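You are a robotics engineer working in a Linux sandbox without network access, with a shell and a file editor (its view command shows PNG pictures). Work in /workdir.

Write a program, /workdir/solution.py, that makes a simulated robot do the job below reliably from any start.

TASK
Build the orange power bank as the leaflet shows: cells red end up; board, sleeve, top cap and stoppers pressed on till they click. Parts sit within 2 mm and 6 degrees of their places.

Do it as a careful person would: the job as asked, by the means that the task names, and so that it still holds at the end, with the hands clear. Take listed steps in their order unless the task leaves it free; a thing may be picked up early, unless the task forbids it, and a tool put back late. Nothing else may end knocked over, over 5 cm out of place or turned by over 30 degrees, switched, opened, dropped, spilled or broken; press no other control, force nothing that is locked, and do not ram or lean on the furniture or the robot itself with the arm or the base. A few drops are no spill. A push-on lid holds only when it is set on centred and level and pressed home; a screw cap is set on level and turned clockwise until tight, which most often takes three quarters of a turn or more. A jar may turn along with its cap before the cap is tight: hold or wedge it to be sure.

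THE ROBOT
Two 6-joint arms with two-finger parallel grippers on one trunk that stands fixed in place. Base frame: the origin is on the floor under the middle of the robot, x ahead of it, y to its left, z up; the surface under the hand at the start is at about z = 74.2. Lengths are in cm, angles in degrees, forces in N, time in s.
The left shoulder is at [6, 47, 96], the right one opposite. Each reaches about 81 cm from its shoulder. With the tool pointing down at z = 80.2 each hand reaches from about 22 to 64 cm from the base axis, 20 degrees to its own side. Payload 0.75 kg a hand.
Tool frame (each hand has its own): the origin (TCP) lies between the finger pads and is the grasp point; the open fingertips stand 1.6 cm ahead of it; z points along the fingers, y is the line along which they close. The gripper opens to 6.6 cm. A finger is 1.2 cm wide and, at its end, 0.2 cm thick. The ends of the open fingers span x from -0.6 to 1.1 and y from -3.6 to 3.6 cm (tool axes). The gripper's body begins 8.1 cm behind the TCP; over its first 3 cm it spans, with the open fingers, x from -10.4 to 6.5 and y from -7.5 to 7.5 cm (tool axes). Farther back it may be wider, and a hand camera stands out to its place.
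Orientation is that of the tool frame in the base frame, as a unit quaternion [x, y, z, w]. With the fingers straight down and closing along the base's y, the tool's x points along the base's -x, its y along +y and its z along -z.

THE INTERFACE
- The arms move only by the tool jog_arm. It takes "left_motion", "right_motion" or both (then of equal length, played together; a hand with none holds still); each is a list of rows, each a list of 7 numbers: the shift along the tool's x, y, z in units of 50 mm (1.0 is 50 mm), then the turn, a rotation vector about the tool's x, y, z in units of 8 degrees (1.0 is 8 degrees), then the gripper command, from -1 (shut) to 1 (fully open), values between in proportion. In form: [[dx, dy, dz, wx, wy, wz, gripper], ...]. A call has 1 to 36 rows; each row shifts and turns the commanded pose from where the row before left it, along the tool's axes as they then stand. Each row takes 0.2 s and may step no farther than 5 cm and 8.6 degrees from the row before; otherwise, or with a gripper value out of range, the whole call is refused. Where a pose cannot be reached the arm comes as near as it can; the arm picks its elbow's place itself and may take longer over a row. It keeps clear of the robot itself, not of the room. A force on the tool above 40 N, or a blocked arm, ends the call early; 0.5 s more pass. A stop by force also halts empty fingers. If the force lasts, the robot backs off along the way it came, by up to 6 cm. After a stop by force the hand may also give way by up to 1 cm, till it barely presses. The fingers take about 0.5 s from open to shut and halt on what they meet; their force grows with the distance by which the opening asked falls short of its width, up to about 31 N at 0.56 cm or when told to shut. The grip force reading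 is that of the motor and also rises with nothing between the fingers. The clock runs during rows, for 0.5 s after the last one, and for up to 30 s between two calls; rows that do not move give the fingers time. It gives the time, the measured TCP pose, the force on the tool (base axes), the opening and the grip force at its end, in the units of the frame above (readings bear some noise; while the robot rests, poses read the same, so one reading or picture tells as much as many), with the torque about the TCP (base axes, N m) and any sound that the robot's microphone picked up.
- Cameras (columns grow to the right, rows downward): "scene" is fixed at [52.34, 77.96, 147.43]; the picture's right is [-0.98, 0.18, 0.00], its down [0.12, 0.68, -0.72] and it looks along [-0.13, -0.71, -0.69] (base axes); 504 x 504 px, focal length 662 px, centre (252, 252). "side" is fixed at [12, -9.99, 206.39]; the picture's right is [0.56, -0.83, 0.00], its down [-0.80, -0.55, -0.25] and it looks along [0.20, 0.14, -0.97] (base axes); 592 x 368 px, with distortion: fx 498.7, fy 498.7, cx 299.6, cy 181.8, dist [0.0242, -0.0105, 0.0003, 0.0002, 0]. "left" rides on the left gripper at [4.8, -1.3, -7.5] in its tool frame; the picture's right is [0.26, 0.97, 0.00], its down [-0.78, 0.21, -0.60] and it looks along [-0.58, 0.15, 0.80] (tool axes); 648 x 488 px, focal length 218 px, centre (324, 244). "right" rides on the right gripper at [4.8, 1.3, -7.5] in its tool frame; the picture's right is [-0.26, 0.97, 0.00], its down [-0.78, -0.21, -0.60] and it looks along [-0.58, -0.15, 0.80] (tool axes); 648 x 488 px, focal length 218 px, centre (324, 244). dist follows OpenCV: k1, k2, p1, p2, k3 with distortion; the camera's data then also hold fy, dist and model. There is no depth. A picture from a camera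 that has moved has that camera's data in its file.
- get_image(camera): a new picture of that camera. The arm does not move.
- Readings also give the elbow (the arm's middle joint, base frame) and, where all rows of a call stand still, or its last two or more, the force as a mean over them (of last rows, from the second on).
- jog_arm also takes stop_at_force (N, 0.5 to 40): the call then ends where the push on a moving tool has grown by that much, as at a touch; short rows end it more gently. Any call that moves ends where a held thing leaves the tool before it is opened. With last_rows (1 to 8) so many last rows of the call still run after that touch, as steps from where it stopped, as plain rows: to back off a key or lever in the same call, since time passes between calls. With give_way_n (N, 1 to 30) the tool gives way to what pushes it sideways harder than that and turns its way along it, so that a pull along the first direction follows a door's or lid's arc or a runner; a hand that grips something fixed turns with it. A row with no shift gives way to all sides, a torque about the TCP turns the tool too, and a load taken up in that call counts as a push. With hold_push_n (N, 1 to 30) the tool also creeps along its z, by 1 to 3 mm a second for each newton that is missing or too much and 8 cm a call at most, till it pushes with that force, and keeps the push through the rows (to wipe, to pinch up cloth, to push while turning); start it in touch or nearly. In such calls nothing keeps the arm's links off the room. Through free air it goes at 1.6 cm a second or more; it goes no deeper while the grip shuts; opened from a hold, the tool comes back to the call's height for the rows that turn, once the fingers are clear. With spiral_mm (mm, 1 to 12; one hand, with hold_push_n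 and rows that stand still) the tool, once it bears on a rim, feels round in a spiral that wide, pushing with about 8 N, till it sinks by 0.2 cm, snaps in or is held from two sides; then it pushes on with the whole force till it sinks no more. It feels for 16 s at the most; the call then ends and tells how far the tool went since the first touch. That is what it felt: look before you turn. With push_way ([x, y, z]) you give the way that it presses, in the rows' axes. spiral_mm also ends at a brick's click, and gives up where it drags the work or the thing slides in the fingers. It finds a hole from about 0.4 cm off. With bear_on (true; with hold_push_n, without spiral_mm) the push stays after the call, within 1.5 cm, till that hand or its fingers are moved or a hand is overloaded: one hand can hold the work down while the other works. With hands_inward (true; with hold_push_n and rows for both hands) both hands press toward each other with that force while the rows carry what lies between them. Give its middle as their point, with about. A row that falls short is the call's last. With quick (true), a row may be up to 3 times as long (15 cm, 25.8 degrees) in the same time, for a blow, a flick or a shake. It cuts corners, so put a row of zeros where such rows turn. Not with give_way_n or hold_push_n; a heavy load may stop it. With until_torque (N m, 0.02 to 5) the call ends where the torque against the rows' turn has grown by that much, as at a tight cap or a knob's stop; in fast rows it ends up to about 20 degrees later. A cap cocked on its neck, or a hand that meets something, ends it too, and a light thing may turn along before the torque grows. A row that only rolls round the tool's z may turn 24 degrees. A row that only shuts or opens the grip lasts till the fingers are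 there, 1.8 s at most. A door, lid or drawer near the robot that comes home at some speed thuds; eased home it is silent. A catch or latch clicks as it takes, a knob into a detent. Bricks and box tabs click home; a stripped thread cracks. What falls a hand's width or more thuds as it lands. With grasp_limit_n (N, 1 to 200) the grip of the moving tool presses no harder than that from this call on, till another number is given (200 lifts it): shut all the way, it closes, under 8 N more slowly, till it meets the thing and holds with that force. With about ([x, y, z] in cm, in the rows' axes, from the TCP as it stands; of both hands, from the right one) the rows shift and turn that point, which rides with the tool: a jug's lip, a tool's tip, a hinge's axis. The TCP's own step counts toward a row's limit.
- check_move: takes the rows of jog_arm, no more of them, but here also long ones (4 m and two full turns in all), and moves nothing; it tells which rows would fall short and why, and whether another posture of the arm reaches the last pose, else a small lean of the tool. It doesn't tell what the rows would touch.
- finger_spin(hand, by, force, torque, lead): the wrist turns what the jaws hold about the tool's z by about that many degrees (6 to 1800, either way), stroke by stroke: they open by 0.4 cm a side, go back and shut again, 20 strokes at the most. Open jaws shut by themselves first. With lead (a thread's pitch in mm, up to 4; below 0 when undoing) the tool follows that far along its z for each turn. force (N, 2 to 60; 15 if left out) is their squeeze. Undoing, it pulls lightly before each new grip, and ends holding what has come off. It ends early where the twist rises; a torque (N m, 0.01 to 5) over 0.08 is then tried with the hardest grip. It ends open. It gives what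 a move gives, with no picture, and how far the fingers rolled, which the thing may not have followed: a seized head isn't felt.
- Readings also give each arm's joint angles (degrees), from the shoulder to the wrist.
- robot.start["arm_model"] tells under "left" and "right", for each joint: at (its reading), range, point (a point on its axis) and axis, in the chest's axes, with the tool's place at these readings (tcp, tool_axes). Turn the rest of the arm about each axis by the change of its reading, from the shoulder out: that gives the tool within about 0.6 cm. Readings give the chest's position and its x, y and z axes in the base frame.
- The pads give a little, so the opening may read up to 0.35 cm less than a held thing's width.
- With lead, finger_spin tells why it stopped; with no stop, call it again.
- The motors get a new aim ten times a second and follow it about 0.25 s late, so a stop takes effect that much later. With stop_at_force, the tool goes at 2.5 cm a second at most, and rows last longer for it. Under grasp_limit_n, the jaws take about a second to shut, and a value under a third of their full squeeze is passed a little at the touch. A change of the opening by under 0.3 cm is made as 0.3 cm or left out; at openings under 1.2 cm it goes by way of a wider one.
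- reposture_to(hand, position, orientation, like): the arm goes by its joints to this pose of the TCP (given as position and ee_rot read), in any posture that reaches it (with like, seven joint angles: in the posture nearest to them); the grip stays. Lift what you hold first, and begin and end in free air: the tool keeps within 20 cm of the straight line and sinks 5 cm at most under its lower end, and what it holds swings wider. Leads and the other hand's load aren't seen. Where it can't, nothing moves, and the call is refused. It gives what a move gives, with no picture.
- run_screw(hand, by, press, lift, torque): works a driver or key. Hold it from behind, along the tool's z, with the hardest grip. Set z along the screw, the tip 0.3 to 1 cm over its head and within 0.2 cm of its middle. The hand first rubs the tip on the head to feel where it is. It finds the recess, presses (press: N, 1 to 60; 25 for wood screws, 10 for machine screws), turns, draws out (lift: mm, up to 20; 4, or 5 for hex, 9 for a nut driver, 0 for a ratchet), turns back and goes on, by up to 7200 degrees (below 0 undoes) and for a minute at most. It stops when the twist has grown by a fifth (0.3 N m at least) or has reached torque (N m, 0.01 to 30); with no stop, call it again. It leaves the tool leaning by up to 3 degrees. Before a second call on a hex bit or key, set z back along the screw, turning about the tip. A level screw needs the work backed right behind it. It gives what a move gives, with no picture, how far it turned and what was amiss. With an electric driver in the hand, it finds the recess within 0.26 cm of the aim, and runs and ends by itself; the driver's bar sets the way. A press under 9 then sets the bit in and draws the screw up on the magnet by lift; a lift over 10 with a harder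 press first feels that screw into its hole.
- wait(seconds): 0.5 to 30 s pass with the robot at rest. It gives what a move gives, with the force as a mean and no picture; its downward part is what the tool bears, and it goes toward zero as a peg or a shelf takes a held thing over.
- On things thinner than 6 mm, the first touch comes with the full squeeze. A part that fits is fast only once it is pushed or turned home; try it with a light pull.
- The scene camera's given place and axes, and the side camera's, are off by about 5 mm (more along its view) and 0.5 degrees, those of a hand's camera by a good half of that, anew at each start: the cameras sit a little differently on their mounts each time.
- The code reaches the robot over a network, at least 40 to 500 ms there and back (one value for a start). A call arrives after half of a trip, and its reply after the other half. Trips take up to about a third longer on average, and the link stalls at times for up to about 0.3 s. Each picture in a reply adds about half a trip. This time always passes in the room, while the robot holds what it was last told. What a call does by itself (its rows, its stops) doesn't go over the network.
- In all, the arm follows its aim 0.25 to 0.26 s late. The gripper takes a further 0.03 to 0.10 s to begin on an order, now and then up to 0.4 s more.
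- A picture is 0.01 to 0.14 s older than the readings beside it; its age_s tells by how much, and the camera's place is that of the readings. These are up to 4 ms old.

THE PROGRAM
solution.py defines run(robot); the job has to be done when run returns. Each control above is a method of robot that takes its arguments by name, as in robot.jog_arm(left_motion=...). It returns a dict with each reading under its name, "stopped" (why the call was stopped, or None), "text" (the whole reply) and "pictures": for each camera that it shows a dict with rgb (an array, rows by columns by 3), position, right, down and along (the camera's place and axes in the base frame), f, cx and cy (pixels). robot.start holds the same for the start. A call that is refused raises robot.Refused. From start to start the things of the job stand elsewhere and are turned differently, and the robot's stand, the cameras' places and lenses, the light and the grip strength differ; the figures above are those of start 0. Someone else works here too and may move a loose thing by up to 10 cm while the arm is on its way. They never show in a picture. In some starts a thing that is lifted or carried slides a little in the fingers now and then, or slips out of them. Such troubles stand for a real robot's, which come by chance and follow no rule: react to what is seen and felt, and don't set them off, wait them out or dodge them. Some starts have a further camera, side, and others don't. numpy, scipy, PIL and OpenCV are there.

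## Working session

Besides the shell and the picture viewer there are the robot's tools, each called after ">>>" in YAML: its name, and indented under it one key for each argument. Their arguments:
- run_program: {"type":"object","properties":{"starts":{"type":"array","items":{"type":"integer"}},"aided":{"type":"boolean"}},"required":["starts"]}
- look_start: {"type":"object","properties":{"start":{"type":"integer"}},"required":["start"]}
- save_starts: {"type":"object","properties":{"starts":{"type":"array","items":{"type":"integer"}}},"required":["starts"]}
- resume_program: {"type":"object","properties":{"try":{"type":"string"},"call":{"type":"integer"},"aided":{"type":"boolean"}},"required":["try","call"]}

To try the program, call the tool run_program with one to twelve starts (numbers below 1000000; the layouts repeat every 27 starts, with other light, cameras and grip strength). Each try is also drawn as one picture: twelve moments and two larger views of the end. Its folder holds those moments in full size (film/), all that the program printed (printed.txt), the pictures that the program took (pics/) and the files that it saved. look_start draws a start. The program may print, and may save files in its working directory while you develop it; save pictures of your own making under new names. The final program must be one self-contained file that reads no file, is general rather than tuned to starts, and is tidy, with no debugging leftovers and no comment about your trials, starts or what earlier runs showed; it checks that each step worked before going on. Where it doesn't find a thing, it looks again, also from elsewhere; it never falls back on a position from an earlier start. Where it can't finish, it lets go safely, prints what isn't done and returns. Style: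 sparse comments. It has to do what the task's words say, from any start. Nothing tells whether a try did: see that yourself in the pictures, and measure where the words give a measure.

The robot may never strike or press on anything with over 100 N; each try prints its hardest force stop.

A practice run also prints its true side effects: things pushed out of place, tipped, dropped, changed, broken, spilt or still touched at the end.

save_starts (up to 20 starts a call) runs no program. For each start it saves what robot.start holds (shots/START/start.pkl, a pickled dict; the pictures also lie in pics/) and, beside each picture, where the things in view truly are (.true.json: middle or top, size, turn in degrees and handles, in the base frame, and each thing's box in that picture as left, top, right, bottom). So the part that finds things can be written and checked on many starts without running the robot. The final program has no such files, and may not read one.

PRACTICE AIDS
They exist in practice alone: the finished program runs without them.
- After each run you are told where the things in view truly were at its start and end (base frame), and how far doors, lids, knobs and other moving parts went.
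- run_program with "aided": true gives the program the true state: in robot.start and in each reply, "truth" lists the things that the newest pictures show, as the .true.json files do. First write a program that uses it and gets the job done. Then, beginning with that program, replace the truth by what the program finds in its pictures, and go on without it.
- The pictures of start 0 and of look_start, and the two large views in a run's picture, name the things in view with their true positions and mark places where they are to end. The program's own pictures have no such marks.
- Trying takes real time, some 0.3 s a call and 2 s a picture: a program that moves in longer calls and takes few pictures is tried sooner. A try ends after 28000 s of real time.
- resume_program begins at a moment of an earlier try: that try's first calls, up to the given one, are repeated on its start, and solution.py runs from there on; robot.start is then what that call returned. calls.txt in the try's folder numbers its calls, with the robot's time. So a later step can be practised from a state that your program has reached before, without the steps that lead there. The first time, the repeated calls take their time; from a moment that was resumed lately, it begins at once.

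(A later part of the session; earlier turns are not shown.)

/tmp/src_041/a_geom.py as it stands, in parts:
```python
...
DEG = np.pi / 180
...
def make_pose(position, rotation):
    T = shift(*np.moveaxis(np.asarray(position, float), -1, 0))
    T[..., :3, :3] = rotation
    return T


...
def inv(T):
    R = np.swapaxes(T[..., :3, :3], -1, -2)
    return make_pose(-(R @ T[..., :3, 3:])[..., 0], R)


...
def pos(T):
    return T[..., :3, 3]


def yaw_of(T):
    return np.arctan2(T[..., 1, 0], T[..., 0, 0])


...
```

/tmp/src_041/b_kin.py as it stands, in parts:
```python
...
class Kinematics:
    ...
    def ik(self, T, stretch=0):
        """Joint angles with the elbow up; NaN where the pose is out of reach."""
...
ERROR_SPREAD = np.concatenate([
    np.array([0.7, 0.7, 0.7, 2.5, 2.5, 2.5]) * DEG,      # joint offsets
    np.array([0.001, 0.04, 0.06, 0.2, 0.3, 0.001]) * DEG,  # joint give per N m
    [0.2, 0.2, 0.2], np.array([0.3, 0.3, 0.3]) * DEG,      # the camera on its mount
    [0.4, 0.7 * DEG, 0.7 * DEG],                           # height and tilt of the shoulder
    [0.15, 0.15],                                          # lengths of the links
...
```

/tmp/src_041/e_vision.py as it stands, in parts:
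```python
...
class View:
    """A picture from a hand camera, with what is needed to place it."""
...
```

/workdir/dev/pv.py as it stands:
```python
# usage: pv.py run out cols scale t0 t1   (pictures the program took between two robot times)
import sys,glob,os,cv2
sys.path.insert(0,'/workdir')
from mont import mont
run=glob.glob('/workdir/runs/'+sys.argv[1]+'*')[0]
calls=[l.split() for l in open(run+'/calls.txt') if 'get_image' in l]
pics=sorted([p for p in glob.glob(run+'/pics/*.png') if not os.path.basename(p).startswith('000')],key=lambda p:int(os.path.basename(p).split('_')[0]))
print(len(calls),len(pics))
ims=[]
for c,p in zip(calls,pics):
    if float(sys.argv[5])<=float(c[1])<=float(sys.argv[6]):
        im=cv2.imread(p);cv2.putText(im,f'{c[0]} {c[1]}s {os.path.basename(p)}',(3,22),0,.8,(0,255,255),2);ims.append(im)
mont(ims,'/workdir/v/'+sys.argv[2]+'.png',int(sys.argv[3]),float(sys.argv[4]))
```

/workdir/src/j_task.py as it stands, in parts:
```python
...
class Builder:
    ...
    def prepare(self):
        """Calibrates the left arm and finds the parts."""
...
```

View /workdir/v/a.png

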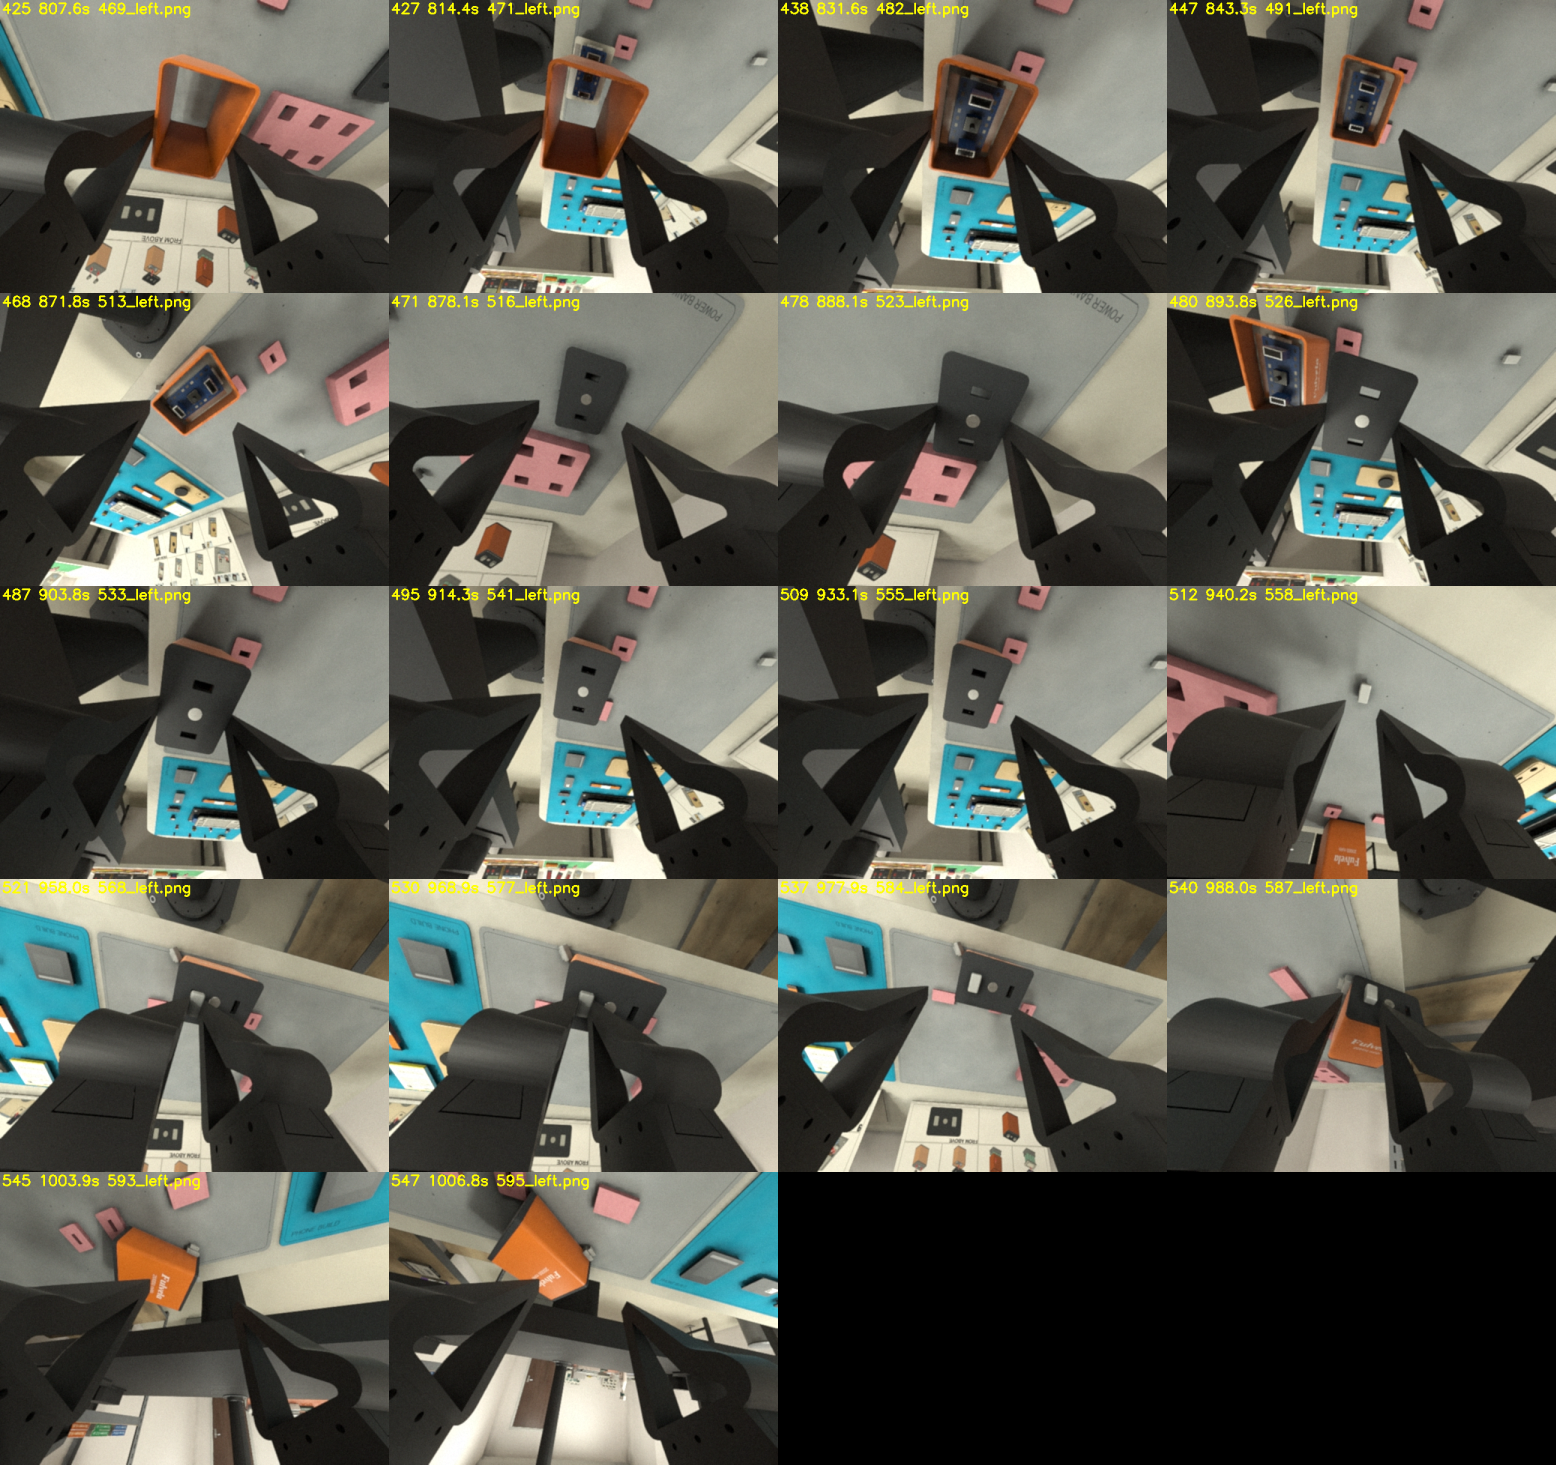

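```bash
cd /workdir; python dev/pv.py 047_start411 a 2 1.2 968 1004; cat runs/047_start411/pics/587_left.json; echo; sed -n 525,548p runs/047_start411/calls.txt; cat src/g_plan.py
```

```text
288 288
{"position": [25.11, -5.5, 85.67], "right": [-0.9372, 0.3354, -0.0961], "down": [0.1345, 0.6014, 0.7875], "along": [0.3219, 0.7251, -0.6088], "f": 218.4, "cx": 324.0, "cy": 244.0, "age_s": 0.108}
525 963.6 s jog_arm
526 964.8 s jog_arm
527 966.1 s jog_arm
528 967.3 s jog_arm
529 968.5 s jog_arm
530 968.9 s get_image
531 970.2 s jog_arm
532 971.5 s jog_arm
533 972.5 s jog_arm
534 973.9 s jog_arm
535 975.7 s jog_arm
536 977.6 s jog_arm
537 977.9 s get_image
538 983.1 s reposture_to
539 987.7 s jog_arm
540 988.0 s get_image
541 990.2 s jog_arm
542 991.7 s jog_arm
543 1000.5 s jog_arm
544 1003.6 s jog_arm
545 1003.9 s get_image
546 1006.5 s jog_arm
547 1006.8 s get_image
548 1012.9 s jog_arm
from f_calib import *  #DEV


# ---------------------------------------------------------------- room for the hand

TIP = np.array([0.5, 0.0, 1.6])
BACK_OFF = 4.0


def finger_surface():
    z = np.array([1.6, 1.1, 0.5, -0.2, -1, -2, -3, -4, -5, -6, -7])
    low = np.interp(-z, [-1.6, -0.8, 1.9, 5.9], [-0.1, -0.6, -1.6, -3.2])
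    high = np.interp(-z, [-1.6, 4.0, 4.6], [1.05, 2.15, 2.75])
    inner = np.interp(-z, [0.6, 5.9], [0, 0.5])
    outer = np.interp(-z, [-1.6, 4.4], [0.25, 2.35])
    return np.vstack([np.c_[low + (high - low) * t, y, z] for t in (0, 0.33, 0.67, 1) for y in (inner, outer)])


FINGER_SURFACE = finger_surface()
BODY_SURFACE = np.vstack([grid(np.linspace(-10.4, 6.5, 11), np.linspace(-7.5, 7.5, 9), [-8.1]),
                          prism(16.9, 15, -13, -10.5, at=(-1.95, 0)).surface(2.5),
                          prism(10, 10, -24, -16).surface(3.0), grid([4, 7.5], [-3, 0, 3], [-6.8])])


def hand_clouds(opening):
    """Points on the fingers and on the hand's body, each with the extra room that they need."""
    finger = FINGER_SURFACE + [0, opening / 2, 0]
    return [(np.vstack([finger, finger * [1, -1, 1]]), 0.0), (BODY_SURFACE, 0.6)]


def clearance(poses, clouds, solids, floor=None, enough=2.0):
    """For each pose, the least distance of the clouds from the solids, counted up to what is enough."""
    room = np.full(len(poses), enough)
    for cloud, extra in clouds:
        points = apply(poses, cloud)
        middle = (cloud.min(0) + cloud.max(0)) / 2
        centres, radius = apply(poses, middle)[:, 0], norm(cloud - middle).max()
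        lowest = points[..., 2].min(1)
        if floor is not None:
            room = np.minimum(room, lowest - floor - 1.3 * extra)
        for solid in solids:
            top = pos(solid.pose)[2] + np.abs(solid.pose[2, :3]) @ solid.half
            near = (np.maximum(solid.distance(centres) - radius, lowest - top) - extra < room) & (room > 0)
            if near.any():
                room[near] = np.minimum(room[near], solid.distance(points[near]).min(1) - extra)
    return room


def strain(arm, poses):
    """How awkward the poses are for the arm, or how like one that went wrong; infinite where it cannot take them."""
    q = np.nan_to_num(arm.readings_for(poses) / DEG, nan=999)
    inside = np.minimum(q - arm.limits[:, 0] / DEG, arm.limits[:, 1] / DEG - q).min(-1)
    able = (inside > 0) & (q[..., 2] > 22) & (q[..., 2] < 160) & (q[..., 4] > 15) & (np.abs(q[..., 3]) < 100)
    lean = np.arccos(np.clip(-poses[..., 2, 2], -1, 1)) / DEG
    cost = ((lean / 25) ** 2 + np.maximum(42 - q[..., 2], 0) / 8 + np.maximum(40 - q[..., 4], 0) / 8
            + np.maximum(20 - inside, 0) / 15 + (q[..., 5] / 220) ** 2)
    for T in arm.mishaps:
        apart, across = norm(pos(poses @ shift(*TIP)) - apply(T, TIP)[0]), norm(np.cross(poses[..., :3, 1], T[:3, 1]))
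        cost += 45 * np.exp(-apart ** 2 - (across / 0.35) ** 2)
    return np.where(able, cost, np.inf)


def viewpoints(arm, place, distance, count, clouds, solids):
    """Poses that look at a place from different sides, from about that distance."""
    yaw, roll, lean, far = grid(np.arange(0, 360, 30) * DEG, span(0.5, 0.25), span(0.5, 0.25), (0, 4, 9, 16)).T
    poses = placed(*place, yaw) @ turn(0, roll) @ turn(1, lean) @ DOWN @ shift(z=-distance - far)
    costs = strain(arm, poses) / 2 + far
    poses, costs = poses[np.isfinite(costs)], costs[np.isfinite(costs)]
    eyes = pos(poses @ arm.mount)
    costs[clearance(poses, clouds, solids, MAT_Z) < 1.5] = np.inf
    costs += [6 * hidden(place[None], eye, [solid for solid in solids if 0.5 < solid.distance(place) < 8])[0]
              for eye in eyes]
    chosen = []
    while len(chosen) < count and np.isfinite(costs).any():
        chosen.append(costs.argmin())
        costs += 10 * np.exp(-(norm(unit(eyes - place) - unit(eyes[chosen[-1]] - place)) / 0.5) ** 2)
    return poses[sorted(chosen, key=lambda k: arm.readings_for(poses[k])[5])]


def lifts(arm, T, room, margin):
    """Poses straight above one, or nearer to the shoulder where the arm's reach asks for it, with a clear way."""
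    inward = unit((arm.shoulder - pos(T)) * [1, 1, 0])
    found, needed = [(0, T)], min(room(T[None]), margin) - 0.2
    for height in (2, 4, 7, 10, 14, 19):
        options = shift(*(np.outer([0, 0.25, 0.5], inward) + UP).T * height) @ T
        found += [(height, option) for option in options[np.isfinite(strain(arm, options))]
                  if room(blend(T, option, np.arange(0.5, height) / height)) > needed][:1]
    return found


def route(arm, goal, clouds, solids, floor, step, margin):
    """The lowest clear way to a pose, if there is one: up, across and down."""
    ends = [lifts(arm, T, lambda poses: clearance(poses, clouds, solids).min(), 0.5) for T in (arm.pose, goal)]
    for (up, A), (down, B) in sorted(itertools.product(*ends), key=lambda p: p[0][0] + p[1][0]):
        start, end = arm.readings_for(A), arm.readings_for(B)
        if not np.isfinite([start, end]).all():
            continue
        close = arm.true_pose(arm.sweep(start, end, 1.2))
        if clearance(close, clouds, solids, floor).min() < margin:
            continue
        path = [arm.straight(arm.pose, A, 2.0), [start]] * (up > 0) + [arm.sweep(start, end, step)]
        path += [[end], arm.straight(B, goal, 2.0)] * (down > 0)
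        path = np.vstack(path)
        if np.isfinite(path).all():
            return path
    return None


# ---------------------------------------------------------------- ways to hold the parts

# A pose of the tool in the part's frame. Only with a firm grasp is a part built in.
GRASP = np.dtype([("pose", float, (4, 4)), ("square", float, (4, 4)), ("width", float), ("opening", float),
                  ("cost", float), ("firm", bool), ("skew", float)])
Plan = collections.namedtuple("Plan", "cost grasp goal")
Shove = collections.namedtuple("Shove", "cost arm start end goal")
LEANS, ALL_ROUND = np.arange(-54, 55, 6), np.arange(-174, 181, 6)


def pinches(frames, leans, width, depths, gape=1.6, cost=0.0, firm=True):
    """Grasps that close along the y of a frame, from either side, the fingertips that deep beyond its origin."""
    frames = np.reshape(frames, (-1, 4, 4))
    index, flip, lean, depth = grid(range(len(frames)), (0, np.pi), np.array(leans) * DEG, depths).T
    grasps = np.zeros(len(index), GRASP).view(np.recarray)
    grasps.pose = frames[index.astype(int)] @ turn(1, lean) @ turn(2, flip) @ DOWN @ shift(-0.45, 0, depth - TIP[2])
    grasps.square, grasps.width, grasps.opening, grasps.firm = grasps.pose, width, min(width + gape, WIDE), firm
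    grasps.cost = cost + 20 * (depths[0] - depth)
    return grasps


def cell_grasps():
    """At the top, the better the less the camera looks along the cell, and at the middle."""
    yaws = np.arange(0, 180, 15) * DEG
    top = pinches(placed(0, 0, 5.9, yaws), ALL_ROUND, 1.8, [0.5], 2.0)
    eyes = unit(apply(top.pose, [4.8, 0, -7.4])[:, 0] - 6.5 * UP)
    top.cost = np.maximum(26 - np.arccos(eyes[:, 2]) / DEG, 0) / 1.5
    top.firm = top.pose[:, 2, 2] < -0.75
    return [top, pinches(placed(0, 0, 3.25, yaws), ALL_ROUND, 1.8, [0.5], 2.0, 1.0, False)]


def sleeve_grasps():
    """Across it, and on a narrow wall with one finger reaching in at either end."""
    x, y = grid((-3.61, 3.61), (-1.6, -1.1, -0.4, 0.4, 1.1, 1.6)).T
    leans = np.array([-58, -52, -45, -38, 38, 45, 52, 58])
    return [pinches(shift(z=7.7), span(24, 6), 5.2, [1.0]),
            pinches(shift(*grid((-2.7, 2.7), [0], (1.0, 7.7)).T), ALL_ROUND, 5.2, [1.0], cost=1.0, firm=False),
            pinches(placed(x, y, 7.9, np.pi / 2), leans, 0.18, [0.7], 2.2, 2.0, False),
            pinches(placed(x, y, 0.8, np.pi / 2), leans + 180, 0.18, [0.7], 2.2, 2.0, False)]


@functools.cache
def grasps_for(shape):
    across, flatwise = turn(2, np.pi / 2), turn(0, np.pi / 2)
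    return np.concatenate({
        CARRIER: lambda: [pinches(shift([-1.5, 0, 1.5], 0, 1.7), LEANS, 4.7, [0.7], 2.0)],
        CELL: cell_grasps,
        FRAME: lambda: [pinches(shift(z=0.55), LEANS, 4.7, [0.3, 0.1], 2.0),
                        pinches(shift([-2.4, 2.4], 0, 0.45), ALL_ROUND, 4.7, [0.2, 0], 2.0, 1.0, False),
                        pinches(shift(0, [-1.6, 1.6], 0.4) @ flatwise, ALL_ROUND, 0.8, [0.5], 2.0, 2.0, False)],
        BOARD: lambda: [pinches(shift(z=1.1) @ across, LEANS, 4.7, [0.45]),
                        pinches(shift([-2, 2], 0, 1.1), ALL_ROUND, 1.45, [0.45], cost=1.0, firm=False),
                        pinches(shift([-2.2, 2.2], 0, 0.08), ALL_ROUND, 3.0, [0.4], cost=3.0, firm=False)],
        SLEEVE: sleeve_grasps,
        CAP: lambda: [pinches(shift(z=0.8), LEANS, 5.2, [0.24, 0.1, -0.1]),
                      pinches(shift([-1.1, 1.1], 0, 0.8), LEANS, 5.2, [0.24, 0.1], cost=2.0),
                      pinches(shift([-2.6, 0, 2.6], 0, 0.7), ALL_ROUND, 5.2, [0.3, 0.15], cost=0.5, firm=False),
                      pinches(shift(0, [-1.9, 1.9], 0.5) @ flatwise, ALL_ROUND, 1.0, [0.5], 2.0, 2.0, False)],
        STOPPER: lambda: [pinches(shift(z=0.9), ALL_ROUND, 1.8, [0.2, 0.1, 0, -0.12]),
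                          pinches(shift(z=0.9) @ across, ALL_ROUND, 1.0, [0.2, 0.1, 0]),
                          pinches(shift(z=0.6) @ flatwise, ALL_ROUND, 1.2, [0.3, 0.15], cost=1.0, firm=False)],
    }[shape]()).view(np.recarray)


def grasps_from_above(part, firm):
    """The grasps that suit the way the part lies. If they need not be firm, also some turned a little askew."""
    grasps = grasps_for(part.shape)
    up = part.pose[2, :3]
    axes = up @ grasps.pose[:, :3, :3]
    grasps = grasps[(axes[:, 2] < -0.45) & (np.abs(axes[:, 1]) < 0.55) & (grasps.firm >= firm)]
    if firm or part.shape is CELL and up[2] > 0.7:
        return grasps
    skews = np.array([0, -10, 10, -20, 20, -30, 30])
    skews, grasps = np.tile(skews, len(grasps)), np.repeat(grasps, len(skews))
    tips = shift(*apply(grasps.pose, TIP)[:, 0].T)
    grasps.pose = tips @ twist(np.outer(skews * DEG, np.r_[0, 0, 0, up])) @ inv(tips) @ grasps.pose
    grasps.opening = np.minimum(grasps.opening + np.abs(skews) / 25, WIDE)
    grasps.cost += np.abs(skews) / 4 + 3 * (skews != 0)
    grasps.skew = skews * DEG
    return grasps


def crowding(room):
    return np.where(room > 0.04, 0.8 / (np.abs(room) + 0.1), np.inf)


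def foot(part):
    return min(solid.corners[:, 2].min() for solid in part.solids)


def best_goal(arm, places, width, costs, solids, release=(0.0,), bound=np.inf, tries=24):
    """The best of the poses in which the hand may let a part go, at these heights above them: cost and index."""
    costs = costs + (strain(arm, places) + strain(arm, raised(places, 3))) / 2
    clouds, best = hand_clouds(width + 0.6) + hand_clouds(max(width - 0.2, 0))[:1], None
    likely = np.flatnonzero(costs < bound)
    for cloud, extra in clouds:
        lowest = (places[likely, 2, :3] @ cloud.T).min(1) + places[likely, 2, 3]
        likely = likely[lowest - 1.3 * extra > MAT_Z - 0.05]
    for k in likely[np.argsort(costs[likely])][:tries]:
        if costs[k] + 0.3 >= bound:
            break
        total = costs[k] + np.min(crowding(clearance(shift(z=release) @ places[k], clouds, solids)) + np.array(release))
        if total < bound:
            bound, best = total, k
    return bound, best


def plan_move(arm, part, goals, solids, firm, release=(0.0,), goal_costs=0.0):
    """The best grasp for taking the part to one of the goals."""
    grasps = grasps_from_above(part, firm)
    picks = part.pose @ grasps.pose
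    costs = (strain(arm, picks) + strain(arm, picks @ shift(z=-BACK_OFF)) + strain(arm, raised(picks, 2.5))) / 3
    costs += grasps.cost + 8 * firm * (grasps.pose[:, 2, 2] > -0.8)
    tipped = np.where(norm(goals[:, 2, :3] - part.pose[2, :3]) > 0.5, np.inf, 0)
    best = Plan(np.inf, None, None)
    for i in np.argsort(costs):
        grasp, cost = grasps[i], costs[i]
        if cost + np.min(goal_costs) + 1 >= best.cost:
            break
        way, clouds = picks[i] @ shift(z=[0, -1, -2.5, -BACK_OFF]), hand_clouds(grasp.opening)
        if clearance(way, clouds, part.solids, foot(part) - 0.25).min() < 0.2:
            continue
        cost += crowding(clearance(way, clouds, solids).min())
        if cost < best.cost:
            totals = cost + goal_costs + (tipped if grasp.skew else 0)
            total, k = best_goal(arm, goals @ grasp.pose, grasp.width, totals, solids, release, best.cost)
            if k is not None:
                best = Plan(total, grasp, k)
    return best


def slides(part):
    """Straight pushes on a part: where the finger meets it, y along its way, how far it goes, and the part's track."""
    spread = np.mean(norm((part.shape.body @ part.pose[:3, :3].T)[:, :2]) ** 2)
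    for yaw, aside in grid(np.arange(0, 360, 10) * DEG, span(1.2, 0.3) * np.sqrt(spread)):
        line = placed(*pos(part.middle)[:2], MAT_Z, yaw) @ shift(aside, span(7, 0.1))
        touching = np.min([solid.distance(pos(line) + 0.6 * UP) for solid in part.solids], 0) < 0.3
        frame, track, turned = line[touching.argmax()], [part.pose], 0.0
        for length in np.arange(0.5, 9.1, 0.5) if touching.any() else []:
            finger = frame @ shift(y=length - 0.5)
            x, y, _ = apply(inv(finger) @ track[-1], part.shape.middle)[0]
            angle = -0.5 * x / (spread + x * x + y * y)
            track.append(finger @ shift(y=0.5) @ turn(2, angle) @ inv(finger) @ track[-1])
            turned += angle
            if abs(turned) > 55 * DEG:
                break
            if length in (2, 3.5, 6, 9):
                yield frame, length, np.array(track[1:])


def plan_shove(arms, part, solids, drawback):
    """The best push of the shut fingers that slides or turns a part so that its drawback is less."""
    lean, flip, back = grid(span(48, 6) * DEG, (0, np.pi), (0.9, 2.9)).T
    hands = shift(z=0.2 + 0.55 * np.abs(np.sin(lean))) @ turn(1, lean) @ turn(2, flip) @ DOWN @ shift(*-TIP)
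    clouds, outline, best = hand_clouds(0), [(part.shape.surface, 0)], Shove(np.inf, None, None, None, None)
    needed, now = min(clearance(part.pose[None], outline, solids)[0], 0.4) - 0.2, drawback(part.pose)
    above = clearance(raised(hands, MAT_Z), clouds[1:], [], MAT_Z) > 0
    for (frame, length, track), arm in itertools.product(slides(part), arms):
        starts, ends = (frame @ shift(y=along) @ hands[above] for along in (-back[above], length))
        costs = strain(arm, np.array([starts, ends, starts @ shift(z=-BACK_OFF)])).mean(0) / 2 + back[above] / 2
        if costs.min() > best.cost or costs.min() == np.inf or clearance(track, outline, solids).min() < needed:
            continue
        then = drawback(track[-1])
        for k in np.argsort(costs)[:16] if then < now - 2 else []:
            if costs[k] + then >= best.cost:
                break
            stroke = blend(starts[k], ends[k], np.linspace(0, 1, 9))
            way = np.concatenate([starts[k] @ shift(z=[-BACK_OFF, -2]), stroke])
            if clearance(way[:3], clouds, part.solids).min() > 0.3:
                cost = costs[k] + then + crowding(clearance(way, clouds, solids).min())
                if cost < best.cost:
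                    best = Shove(cost, arm, starts[k], ends[k], track[-1])
    return best


def prospects(arm, shape, poses, solids):
    """How hard it will be for the arm to take a part on from each of these poses, which all lie alike."""
    grasps = grasps_for(shape)
    picks = poses[0] @ grasps.pose
    steep = np.minimum(-grasps.pose[:, 2, 2], -picks[:, 2, 2]) - 3 * np.abs(picks[:, 2, 1])
    near = steep > steep.max() - 0.12
    for hands, weight in ((picks[near], 0.3), (raised(grasps.pose[near], MAT_Z), 0.15)):
        steep[near] -= weight * (clearance(hands, hand_clouds(grasps.opening[near].max()), [], MAT_Z - 0.25) < 0.2)
    grasps = grasps[steep > steep.max() - 0.004]
    costs = strain(arm, poses[:, None] @ grasps.pose) + grasps.cost / 20
    picks = poses @ grasps.pose[costs.argmin(1)]
    room = np.minimum(*(clearance(picks @ shift(z=-back), hand_clouds(WIDE), solids) for back in (0, BACK_OFF)))
    return np.minimum(costs.min(1) + crowding(room - 0.5), 25) + 70 * (1 - steep.max())
```

View /workdir/v/a.png

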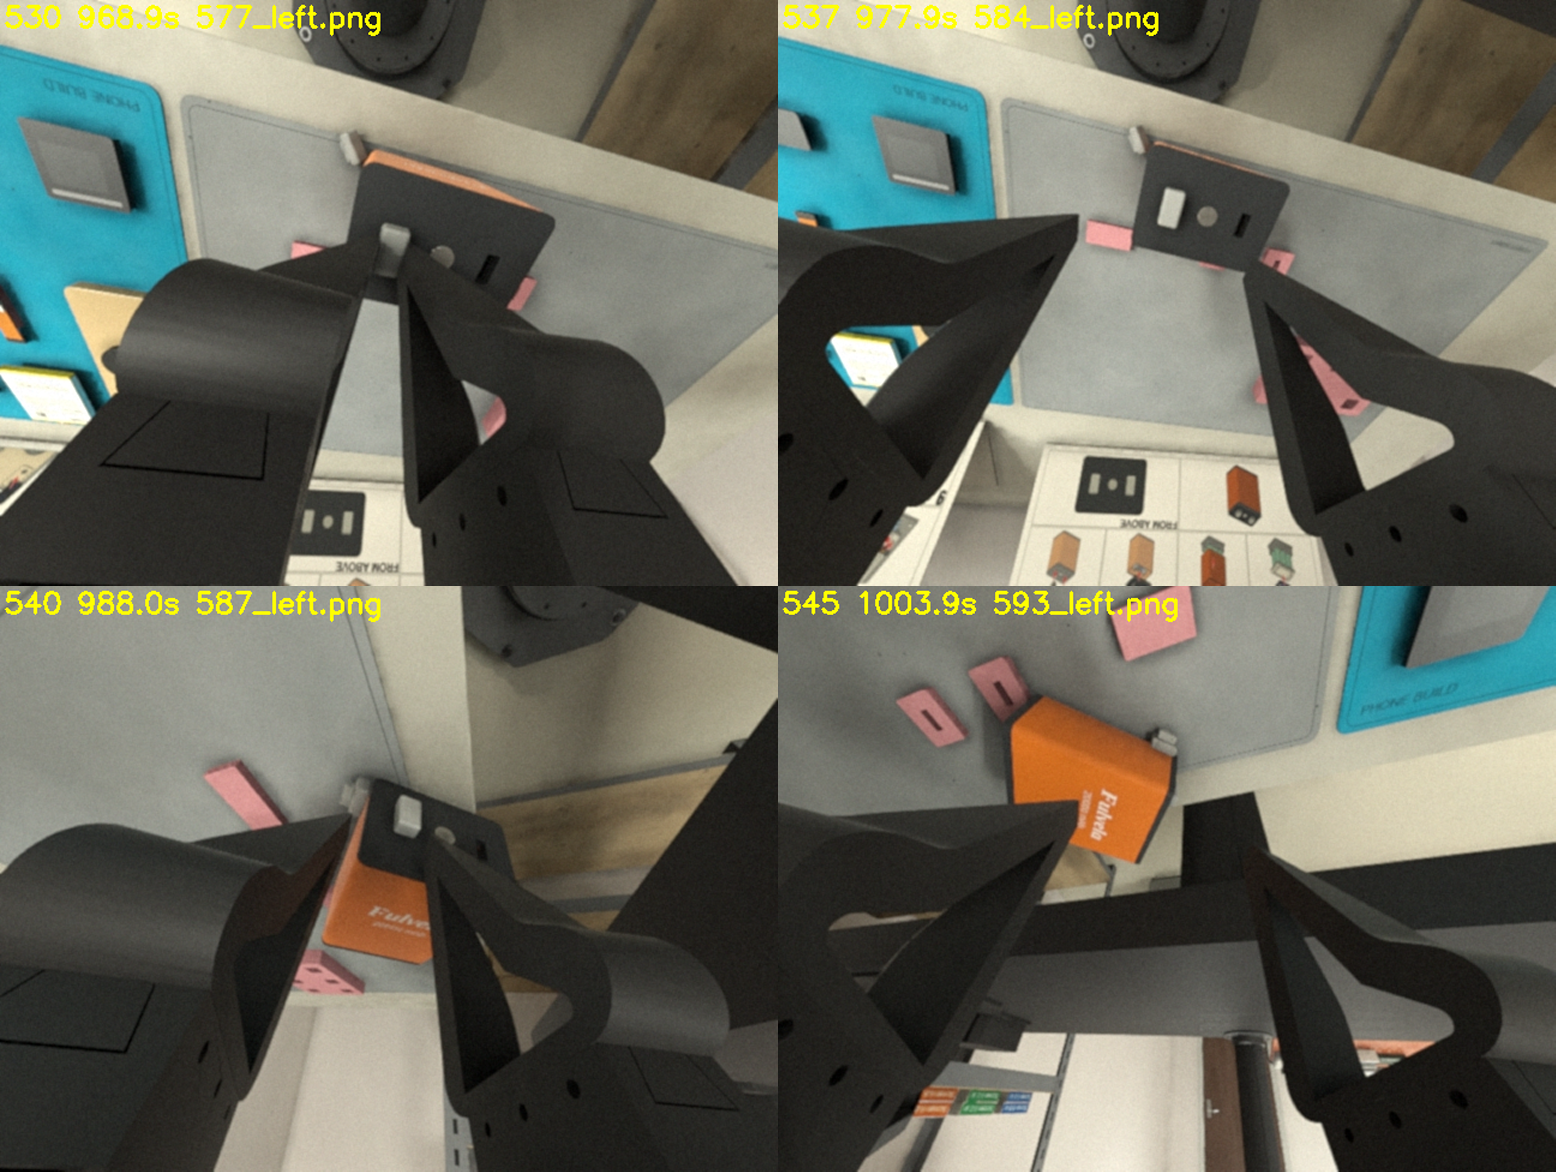

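```bash
cd /workdir; cat dev/q31.py; cat src/b_kin.py; ls shots | head -50 | tr '\n' ' '; cat runs/047_start411/pics/584_left.json; echo; sed -n 1,60p src/e_vision.py
```

```text
from q9 import *
import q5,time
def at(run,k):
    B=builder_run(run);H,tb=q5.state(run,k);B.table.parts=tb.parts
    c=tb.of(CARRIER)[0];B.table.stack=c.pose
    for p in tb.parts:
        if norm(pos(p.middle)[:2]-pos(c.pose)[:2])<3.3: p.seat=inv(c.pose)@p.pose
    return B
if __name__=='__main__':
    B=at('041_start264',100);part=B.table.loose(STOPPER)[0];step=STEPS[-1]
    print(pos(part.middle),part.pose[:3,:3],B.table.mat)
    solids=B.table.solids(part)
    g=grasps_from_above(part,False)
    for hand in (B.left,B.right):
        picks=part.pose@g.pose
        costs=(strain(hand,picks)+strain(hand,picks@shift(z=-BACK_OFF))+strain(hand,raised(picks,2.5)))/3+g.cost
        n=0
        for i in np.argsort(costs):
            if not np.isfinite(costs[i]): break
            way,clouds=picks[i]@shift(z=[0,-1,-2.5,-BACK_OFF]),hand_clouds(g[i].opening)
            a=clearance(way,clouds,part.solids,foot(part)-0.25).min()
            bs=[clearance(way,clouds,[s]).min() for s in solids]
            n+=1
            if n<25 or (a>0.2 and min(bs)>0.04): print(hand.side,'%.1f'%costs[i],g[i].width,'skew %.0f lean %.0f'%(g[i].skew/DEG,np.arccos(-picks[i][2,2])/DEG),'own %.2f other %.2f'%(a,min(bs)),np.argmin(bs)-len(solids))
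        print(hand.side,n)
from a_geom import *  #DEV


# ---------------------------------------------------------------- kinematics

JOINTS = [0, 1, 3, 4, 5, 6]
LIMIT_MARGINS = [5, 2.5, 5, 5, 5, 5]
STAND, LINKS, PLACE = slice(18, 21), slice(21, 23), [0, 18, 19, 20, 23, 24]


class Kinematics:
    """One arm: its nominal model, and the errors between its readings and its true place."""

    def __init__(self, start, side):
        model = start["arm_model"][side]
        points = np.array(model["point"])[JOINTS]
        axes = np.array(model["axis"])[JOINTS]
        at = np.array(model["at"])[JOINTS] * DEG
        self.limits = (np.array(model["range"])[JOINTS] + np.outer(LIMIT_MARGINS, [1, -1])) * DEG
        self.sense = np.sign(axes[0, 2])
        self.shoulder = points[1] + np.round(start["chest position"], 1)
        upper = points[2] - points[1]
        self.crank = np.arctan2(np.cross(axes[1], [0, 0, 1]) @ upper, upper[2]) - at[1]
        self.links = norm(np.array([upper, points[4] - points[2]]))
        self.hand = norm(model["tcp"] - points[4])
        self.trim = np.eye(4)
        tool = Rotation.from_matrix(np.array(model["tool_axes"]).T).as_matrix()
        self.trim[:3, :3] = self.fk(at)[:3, :3].T @ tool
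        s = self.sense
        axes = [[-0.2560 * s, -0.7757, -0.5768], [0.9667, -0.2054 * s, -0.1527 * s], [0, -0.5968, 0.8024]]
        self.nominal_mount = make_pose([4.825, 1.285 * s, -7.428], Rotation.from_matrix(axes).as_matrix())
        self.set_errors(np.zeros(len(ERROR_SPREAD)))

    def frames(self, q, stretch=0):
        q, links = np.asarray(q, float), self.links + stretch
        base = shift(*self.shoulder) @ turn(2, self.sense * q[..., 0])
        upper = base @ turn(1, q[..., 1] + self.crank)
        elbow = upper @ shift(z=links[0]) @ turn(1, q[..., 2] - self.crank)
        fore = elbow @ shift(z=links[1]) @ turn(2, self.sense * q[..., 3])
        wrist = fore @ turn(1, q[..., 4])
        tool = wrist @ turn(2, self.sense * q[..., 5]) @ shift(z=self.hand) @ self.trim
        return base, upper, elbow, fore, wrist, tool

    def fk(self, q, stretch=0):
        return self.frames(q, stretch)[-1]

    def jacobian(self, q):
        frames = self.frames(q)
        axes = np.stack([F[..., :3, k] * (self.sense if k == 2 else 1)
                         for F, k in zip(frames, (2, 1, 1, 2, 1, 2))], -2)
        levers = np.stack([pos(frames[-1]) - pos(F) for F in frames], -2)
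        return np.swapaxes(np.concatenate([np.cross(axes, levers), axes], -1), -1, -2)

    def ik(self, T, stretch=0):
        """Joint angles with the elbow up; NaN where the pose is out of reach."""
        T = T @ inv(self.trim)
        upper, fore = self.links + stretch
        d = pos(T) - self.hand * T[..., :3, 2] - self.shoulder
        azimuth = np.arctan2(d[..., 1], d[..., 0])
        c = (norm(d) ** 2 - upper ** 2 - fore ** 2) / (2 * upper * fore)
        bend = np.where(np.abs(c) <= 1, np.arccos(np.clip(c, -1, 1)), np.nan)
        lean = (np.arctan2(norm(d[..., :2]), d[..., 2])
                - np.arctan2(fore * np.sin(bend), upper + fore * np.cos(bend)))
        M = np.swapaxes(turn(2, azimuth) @ turn(1, lean + bend), -1, -2) @ T
        return np.stack([self.sense * azimuth, lean - self.crank, bend + self.crank,
                         self.sense * np.arctan2(M[..., 1, 2], M[..., 0, 2]),
                         np.arccos(np.clip(M[..., 2, 2], -1, 1)),
                         self.sense * np.arctan2(M[..., 2, 1], -M[..., 2, 0])], -1)

    def gravity(self, q):
        """Rough torques (N m) of the arm's own weight on its joints."""
        _, upper, elbow, _, wrist, tool = self.frames(q)
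        J = self.jacobian(q)
        masses = ((2, 8.0, (pos(upper) + pos(elbow)) / 2), (3, 7.0, (pos(elbow) + pos(wrist)) / 2),
                  (6, 8.0, pos(tool @ shift(-1.2, 0, -12))))
        torque = np.zeros(np.shape(q))
        for joints, weight, centre in masses:
            lever = (centre - pos(tool))[..., None]
            rise = J[..., 2, :] + J[..., 3, :] * lever[..., 1, :] - J[..., 4, :] * lever[..., 0, :]
            torque[..., :joints] -= weight * rise[..., :joints] / 100
        return torque

    def set_errors(self, errors):
        self.errors = errors
        self.mount = shift(*errors[12:15]) @ self.nominal_mount @ twist(np.r_[0, 0, 0, errors[15:18]])
        self.stand = shift(*self.shoulder) @ twist(np.r_[errors[23:], errors[STAND], 0]) @ shift(*-self.shoulder)

    def slack(self, q):
        return self.errors[:6] + self.errors[6:12] * self.gravity(q)

    def true_pose(self, q):
        return self.stand @ self.fk(q + self.slack(q), self.errors[LINKS])

    def readings_for(self, T):
        q = self.ik(inv(self.stand) @ T, self.errors[LINKS])
        return q - self.slack(q - self.errors[:6])


ERROR_SPREAD = np.concatenate([
    np.array([0.7, 0.7, 0.7, 2.5, 2.5, 2.5]) * DEG,      # joint offsets
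    np.array([0.001, 0.04, 0.06, 0.2, 0.3, 0.001]) * DEG,  # joint give per N m
    [0.2, 0.2, 0.2], np.array([0.3, 0.3, 0.3]) * DEG,      # the camera on its mount
    [0.4, 0.7 * DEG, 0.7 * DEG],                           # height and tilt of the shoulder
    [0.15, 0.15],                                          # lengths of the links
    [0.4, 0.4]])                                           # place of the shoulder
0 1 10 11 12 13 14 15 16 17 18 19 2 20 21 22 23 24 25 26 27 3 35 4 5 6 7 8 9 {"position": [27.72, 3.48, 97.81], "right": [-0.196, 0.9805, -0.0165], "down": [0.8356, 0.1759, 0.5204], "along": [0.5131, 0.0882, -0.8537], "f": 218.4, "cx": 324.0, "cy": 244.0, "age_s": 0.105}
from d_shapes import *  #DEV


# ---------------------------------------------------------------- pictures

# Convex pieces of one finger; y counts outward from its pad.
FINGER = [np.array(piece) for piece in (
    [[x, y, 1.6] for x in (0, 1.0) for y in (0, 0.25)] + [[x, y, -5.9] for x in (-2.0, 1.5) for y in (0.55, 2.4)]
    + [[2.15, 0.4, -4.0], [2.0, 2.3, -4.4]],
    [[x, y, z] for x, z in ((2.2, -4.0), (2.75, -4.6), (2.75, -5.5), (2.1, -7.0), (-1.5, -7.0), (-2.0, -5.9))
     for y in (0.55, 2.4)])]


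class View:
    """A picture from a hand camera, with what is needed to place it."""

    def __init__(self, arm, picture):
        self.arm, self.q, self.rgb = arm, arm.q, picture["rgb"]
        self.matrix = np.array([[picture["f"], 0, picture["cx"] - 0.5], [0, picture["f"], picture["cy"] - 0.5],
                                [0, 0, 1]])
        self.free = free_pixels(self.matrix, arm.mount, arm.opening, self.rgb.shape[:2])
        self.place()

    def place(self):
        self.tool = self.arm.true_pose(self.q)
        self.pose = self.tool @ self.arm.mount

    def moved_to(self, tool):
        view = copy.copy(self)
        view.tool, view.pose = tool, tool @ self.arm.mount
        return view

    def project(self, points):
        return project(self.matrix, self.pose, points)

    def shows(self, pixels):
        return lookup(self.free, pixels) > 0

    @functools.lru_cache(10)
    def slope(self, blur):
        """How the colours change across two pixels, along the columns and along the rows."""
        image = cv2.GaussianBlur(self.rgb.astype(np.float32) / 255, (0, 0), blur)
        level = 2 * np.sqrt(cv2.GaussianBlur(image.mean(2), (0, 0), 4) + 0.01)[..., None] / max(blur, 1)
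        return [cv2.Sobel(image, -1, k, 1 - k, ksize=1) / level for k in (1, 0)]

    def without(self, solids):
        """Which pixels show neither the fingers nor any of the solids."""
        free = np.ones_like(self.free)
        for solid in solids:
            points = solid.corners
            points = points[(points - pos(self.pose)) @ self.pose[:3, 2] > 2]
            if len(points):
                cv2.fillConvexPoly(free, cv2.convexHull(self.project(points).round().astype(np.int32)), 0)
        return self.free & cv2.erode(free, np.ones((3, 3)))

    def laid_on(self, plane, scale, size, image, free=None):
        """The image on the xy plane of a pose, where it is seen, and the map back to its pixels."""
        H = (self.matrix @ (inv(self.pose) @ plane)[:3])[:, [0, 1, 3]] * [scale, scale, 1]
        flat, seen = (cv2.warpPerspective(layer, H, size, flags=cv2.INTER_LINEAR | cv2.WARP_INVERSE_MAP)
                      for layer in (image, self.free if free is None else free))
```

>>> save_starts:
  starts: [411]

```text
shots/411: start.pkl, pics/000_scene.true.json, pics/000_right.true.json, pics/000_left.true.json, pics/000_side.true.json
```

```bash
cd /workdir; cat > dev/q40.py <<'E'
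from harness import *
import json,glob,os,sys,builtins
import j_task
from j_task import *
class R: pass
def load(run,start):
    r=R();r.start=pickle.load(open(f'/workdir/shots/{start}/start.pkl','rb'))
    B=Builder(r)
    calls=[int(l.split()[0]) for l in open(f'/workdir/runs/{run}/calls.txt') if 'get_image' in l]
    pics=sorted([p for p in glob.glob(f'/workdir/runs/{run}/pics/*.png') if not os.path.basename(p).startswith('000')],key=lambda p:int(os.path.basename(p).split('_')[0]))
    def view(call,opening=6.59):
        p=pics[calls.index(call)];H=B.left if 'left' in p else B.right
        j=json.load(open(p[:-3]+'json'));j['rgb']=cv2.imread(p)[...,::-1].copy()
        cam=make_pose(j['position'],Rotation.from_matrix(np.c_[j['right'],j['down'],j['along']]).as_matrix())
        H.q=H.ik(cam@inv(H.nominal_mount));H.opening=opening
        return View(H,j)
    return B,calls,view
if __name__=='__main__':
    B,calls,view=load('047_start411',411);H,tb=B.left,B.table
    views=[view(c) for c in calls[:14]]
    H.survey=lambda lift:views
    B.check_stoppers=lambda:None
    B.prepare()
    for p in tb.parts: print(p.shape.name,pos(p.middle),yaw_of(p.pose)/DEG)
    print(H.errors/ERROR_SPREAD)
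    pickle.dump((H.errors,tb.mat,tb.grey,tb.room,tb.foams,[(p.shape.name,p.pose) for p in tb.parts]),open('/tmp/411.pkl','wb'))
    for c in (537,540,545):
        v=view(c);print(c,v.q/DEG,pos(v.tool),v.tool[:3,0],v.tool[:3,2])
E
cd dev && time python q40.py 2>&1 | grep -v hint | tail -30; sed -n '/^STEPS/,/^$/p' ../src/d_shapes.py; grep -n "def note\|def show\|def log_view\|def trace" ../src/*.py
```

```text
Traceback (most recent call last):
  File "/workdir/dev/q40.py", line 23, in <module>
    B.prepare()
    ~~~~~~~~~^^
  File "/workdir/src/j_task.py", line 53, in prepare
    table, hand = self.table, self.use(self.left)
                              ~~~~~~~~^^^^^^^^^^^
  File "/workdir/src/j_task.py", line 47, in use
    self.hand.park()
    ~~~~~~~~~~~~~~^^
  File "/workdir/src/h_hand.py", line 54, in park
    self.travel(shift(22, 35 * np.sign(self.shoulder[1]), 110) @ DOWN)
    ~~~~~~~~~~~^^^^^^^^^^^^^^^^^^^^^^^^^^^^^^^^^^^^^^^^^^^^^^^^^^^^^^^
  File "/workdir/src/h_hand.py", line 46, in travel
    if self.follow(path, rest=1):
       ~~~~~~~~~~~^^^^^^^^^^^^^^
  File "/workdir/src/c_arm.py", line 95, in follow
    if not self.send(np.array(orders), **options):
           ~~~~~~~~~^^^^^^^^^^^^^^^^^^^^^^^^^^^^^
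  File "/workdir/src/c_arm.py", line 77, in send
    reply = self.robot.jog_arm(**{self.side + "_motion": rows[first:first + 36]}, **options)
            ^^^^^^^^^^^^^^^^^^
AttributeError: 'R' object has no attribute 'jog_arm'
STEPS = ([Step("carrier", CARRIER, np.eye(4), 0, 0, False)]
         + [Step(f"cell {k + 1}", CELL, shift(*HOLES[hole], 0.48), 1.92, 1.92, False)
            for k, hole in enumerate((1, 0, 2, 4, 3, 5))]
         + [Step("contact frame", FRAME, shift(z=6.5), 0.5, 0.5, False),
            Step("board", BOARD, shift(z=7.5), 0.25, 0.25, True),
            Step("sleeve", SLEEVE, shift(z=0.5), 6.85, 8.7, True),
            Step("top cap", CAP, shift(z=8.7), 0.45, 0.45, True)]
         + [Step(f"stopper {k + 1}", STOPPER, shift(*port, 9.2), 0.5, 0.5, True) for k, port in enumerate(PORTS)])

../src/a_geom.py:121:def note(*a):  #DBG
../src/a_geom.py:123:def trace(arm, reply):  #DBG
../src/c_arm.py:36:    def note(self, reply):
../src/e_vision.py:36:    def shows(self, pixels):
../src/e_vision.py:218:def log_view(hand, view):  #DBG
../src/e_vision.py:221:def show(view, shape, result, others, tag, before):  #DBG
real	0m0.825s
user	0m0.677s
sys	0m0.064s
```

```bash
cd /workdir/dev; sed -i 's/    H.survey=lambda lift:views/    H.survey=lambda lift:views;B.hand=H/' q40.py; time python q40.py 2>&1 | grep -v hint | tail -30; ls /workdir/dev | tr '\n' ' '; sed -n 115,128p ../src/a_geom.py; sed -n 214,224p ../src/e_vision.py
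```

```text
sleeve [56.91  2.79 76.81] 89.52953432251068
cell [53.78 19.18 77.45] -21.845198571232174
cell [30.11 22.61 77.45] 10.297325796894906
cell [34.6  26.5  77.45] -1.8186410050858912
cell [48.71  4.15 77.45] -33.56874912046024
cell [60.92 46.56 75.1 ] 178.21535553484728
cell [36.28 21.94 77.45] 23.287462533829625
carrier [45.48 17.14 75.4 ] 55.20877389435042
cap [37.6  34.31 74.71] 4.673053471064464
frame [41.97  1.68 74.79] 107.50746927361358
board [42.14 -6.94 75.  ] 25.610017141393303
stopper [57.16 14.09 74.8 ] 99.21845162252556
stopper [28.53  2.22 74.76] 139.6192668781667
[-0.02 -0.39 -0.11 -0.06  0.92  0.78  0.   -0.29 -0.37 -0.33 -0.2   0.   -0.14  0.31  0.9   0.69  0.17 -0.03  0.81  0.58  0.63  1.16  0.78 -0.15  0.11]
537 [56.67 33.37 71.99  5.44 75.84 51.68] [31.64  4.7  90.29] [-0.99  0.03  0.11] [-0.11  0.   -0.99]
540 [ 70.08  48.91  65.08 -14.54  75.29 131.14] [27.73  1.26 80.31] [-0.5  -0.81 -0.31] [ 0.17  0.26 -0.95]
545 [  58.83   50.84   45.98    6.86   93.42 -153.17] [31.27  0.67 87.69] [ 0.84 -0.48 -0.25] [-0.22  0.12 -0.97]
__pycache__ a1.py an1.py an2.py an3.py an4.py an5.py an6.py an7.py an8.py an9.py cal1.py cov.py d1.py d2.py d3.py d4.py d5.py det_27.pkl det_29.pkl det_31.pkl det_33.pkl det_34.pkl det_36.pkl det_40.pkl det_42.pkl det_48.pkl det_49.pkl dims.py ed.py fing.py gt_27.pkl gt_29.pkl gt_31.pkl gt_33.pkl gt_34.pkl gt_36.pkl gt_40.pkl gt_42.pkl gt_48.pkl gt_49.pkl harness.py kin0.py lagfit.py lint.py log.txt m2.py meas.py mk_tables.py p2.py p3.py p4.py plan_test.py proto.py pt2.py pt3.py pv.py q1.py q10.py q11.py q12.py q13.py q14.py q15.py q16.py q17.py q18.py q19.py q2.py q20.py q21.py q22.py q23.py q24.py q25.py q26.py q27.py q28.py q29.py q3.py q30.py q31.py q32.py q33.py q34.py q35.py q36.py q4.py q40.py q5.py q6.py q7.py q8.py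 q9.py r1.py r2.py r3.py raw.py reach.py replay.py sfm.py st1.py st2.py sv.py sv_27.pkl sv_27_left.npy sv_29.pkl sv_29_left.npy sv_31.pkl sv_31_left.npy sv_33.pkl sv_33_left.npy sv_34.pkl sv_34_left.npy sv_36.pkl sv_36_left.npy sv_40.pkl sv_40_left.npy sv_42.pkl sv_42_left.npy sv_48.pkl sv_48_left.npy sv_49.pkl sv_49_left.npy svy.py t1.pkl t1.py t2.py t3.py t4.py t5.py tab_0.pkl tab_1.pkl tab_10.pkl tab_13.pkl tab_14.pkl tab_15.pkl tab_2.pkl tab_21.pkl tab_22.pkl tab_4.pkl tab_6.pkl tab_7.pkl tab_9.pkl truth.pkl vis.py vw.py 
def span(half, step):
    return np.arange(-round(half / step), round(half / step) + 1) * step


DOWN = turn(1, np.pi)
def note(*a):  #DBG
    with open("log.txt", "a") as f: print(*a, file=f)  #DBG
def trace(arm, reply):  #DBG
    odd = [l for l in reply["text"].splitlines() if not l.startswith(("left_", "right_", "t:", "chest"))]  #DBG
    odd = [l for l in odd if l.strip() not in ("done", "") and "force on the tool changed" not in l and "joints allow" not in l and "stops so far" not in l]  #DBG
    if hasattr(arm, "aim"): open("lag.txt", "a").write("%s %s %s %s\n" % (getattr(arm.robot, "n", 0), arm.side[0], (arm.ik(arm.aim) - arm.q) / DEG, pos(arm.aim)))  #DBG
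    if odd: note("   TEXT", " | ".join(odd)[:300])  #DBG
    arm.grip_force = reply[arm.side + "_gripper_force"]  #DBG
    scores = np.array([scored(shape, guess, shifts, step, views, others) for guess in guesses])
    starts = [shift(*shifts[scores[k].argmax()]) @ guesses[k] for k in np.argsort(-scores.max(1))[:tries]]
    return max((fit(shape, start, views, spread, others, 1.2 * step, pivot) for start in starts), key=merit)
COUNT = [0]  #DBG
def log_view(hand, view):  #DBG
    import pickle; COUNT[0] += 1  #DBG
    pickle.dump(dict(q=view.q, png=cv2.imencode(".png", view.rgb)[1], opening=hand.opening, f=view.matrix[0, 0], errors=hand.errors, side=hand.side, held=hand.held and hand.table.parts.index(hand.held), parts=[(p.shape.name, p.pose) for p in hand.table.parts]), open("view%03d.pkl" % COUNT[0], "wb"))  #DBG
def show(view, shape, result, others, tag, before):  #DBG
    import vis; d = gap(before @ shift(*shape.middle), result.pose @ shift(*shape.middle))  #DBG
    note("  %s %s #%d" % (tag, shape.name, COUNT[0]), d[:3], np.round(d[3:] / DEG, 1), "%.2f" % result.support, int(result.count))  #DBG
    cv2.imwrite("dbg_%03d_%s.jpg" % (COUNT[0], tag), vis.draw(view, [(shape, result.pose)], others, 500))  #DBG
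real	0m21.397s
user	0m21.206s
sys	0m0.180s
```

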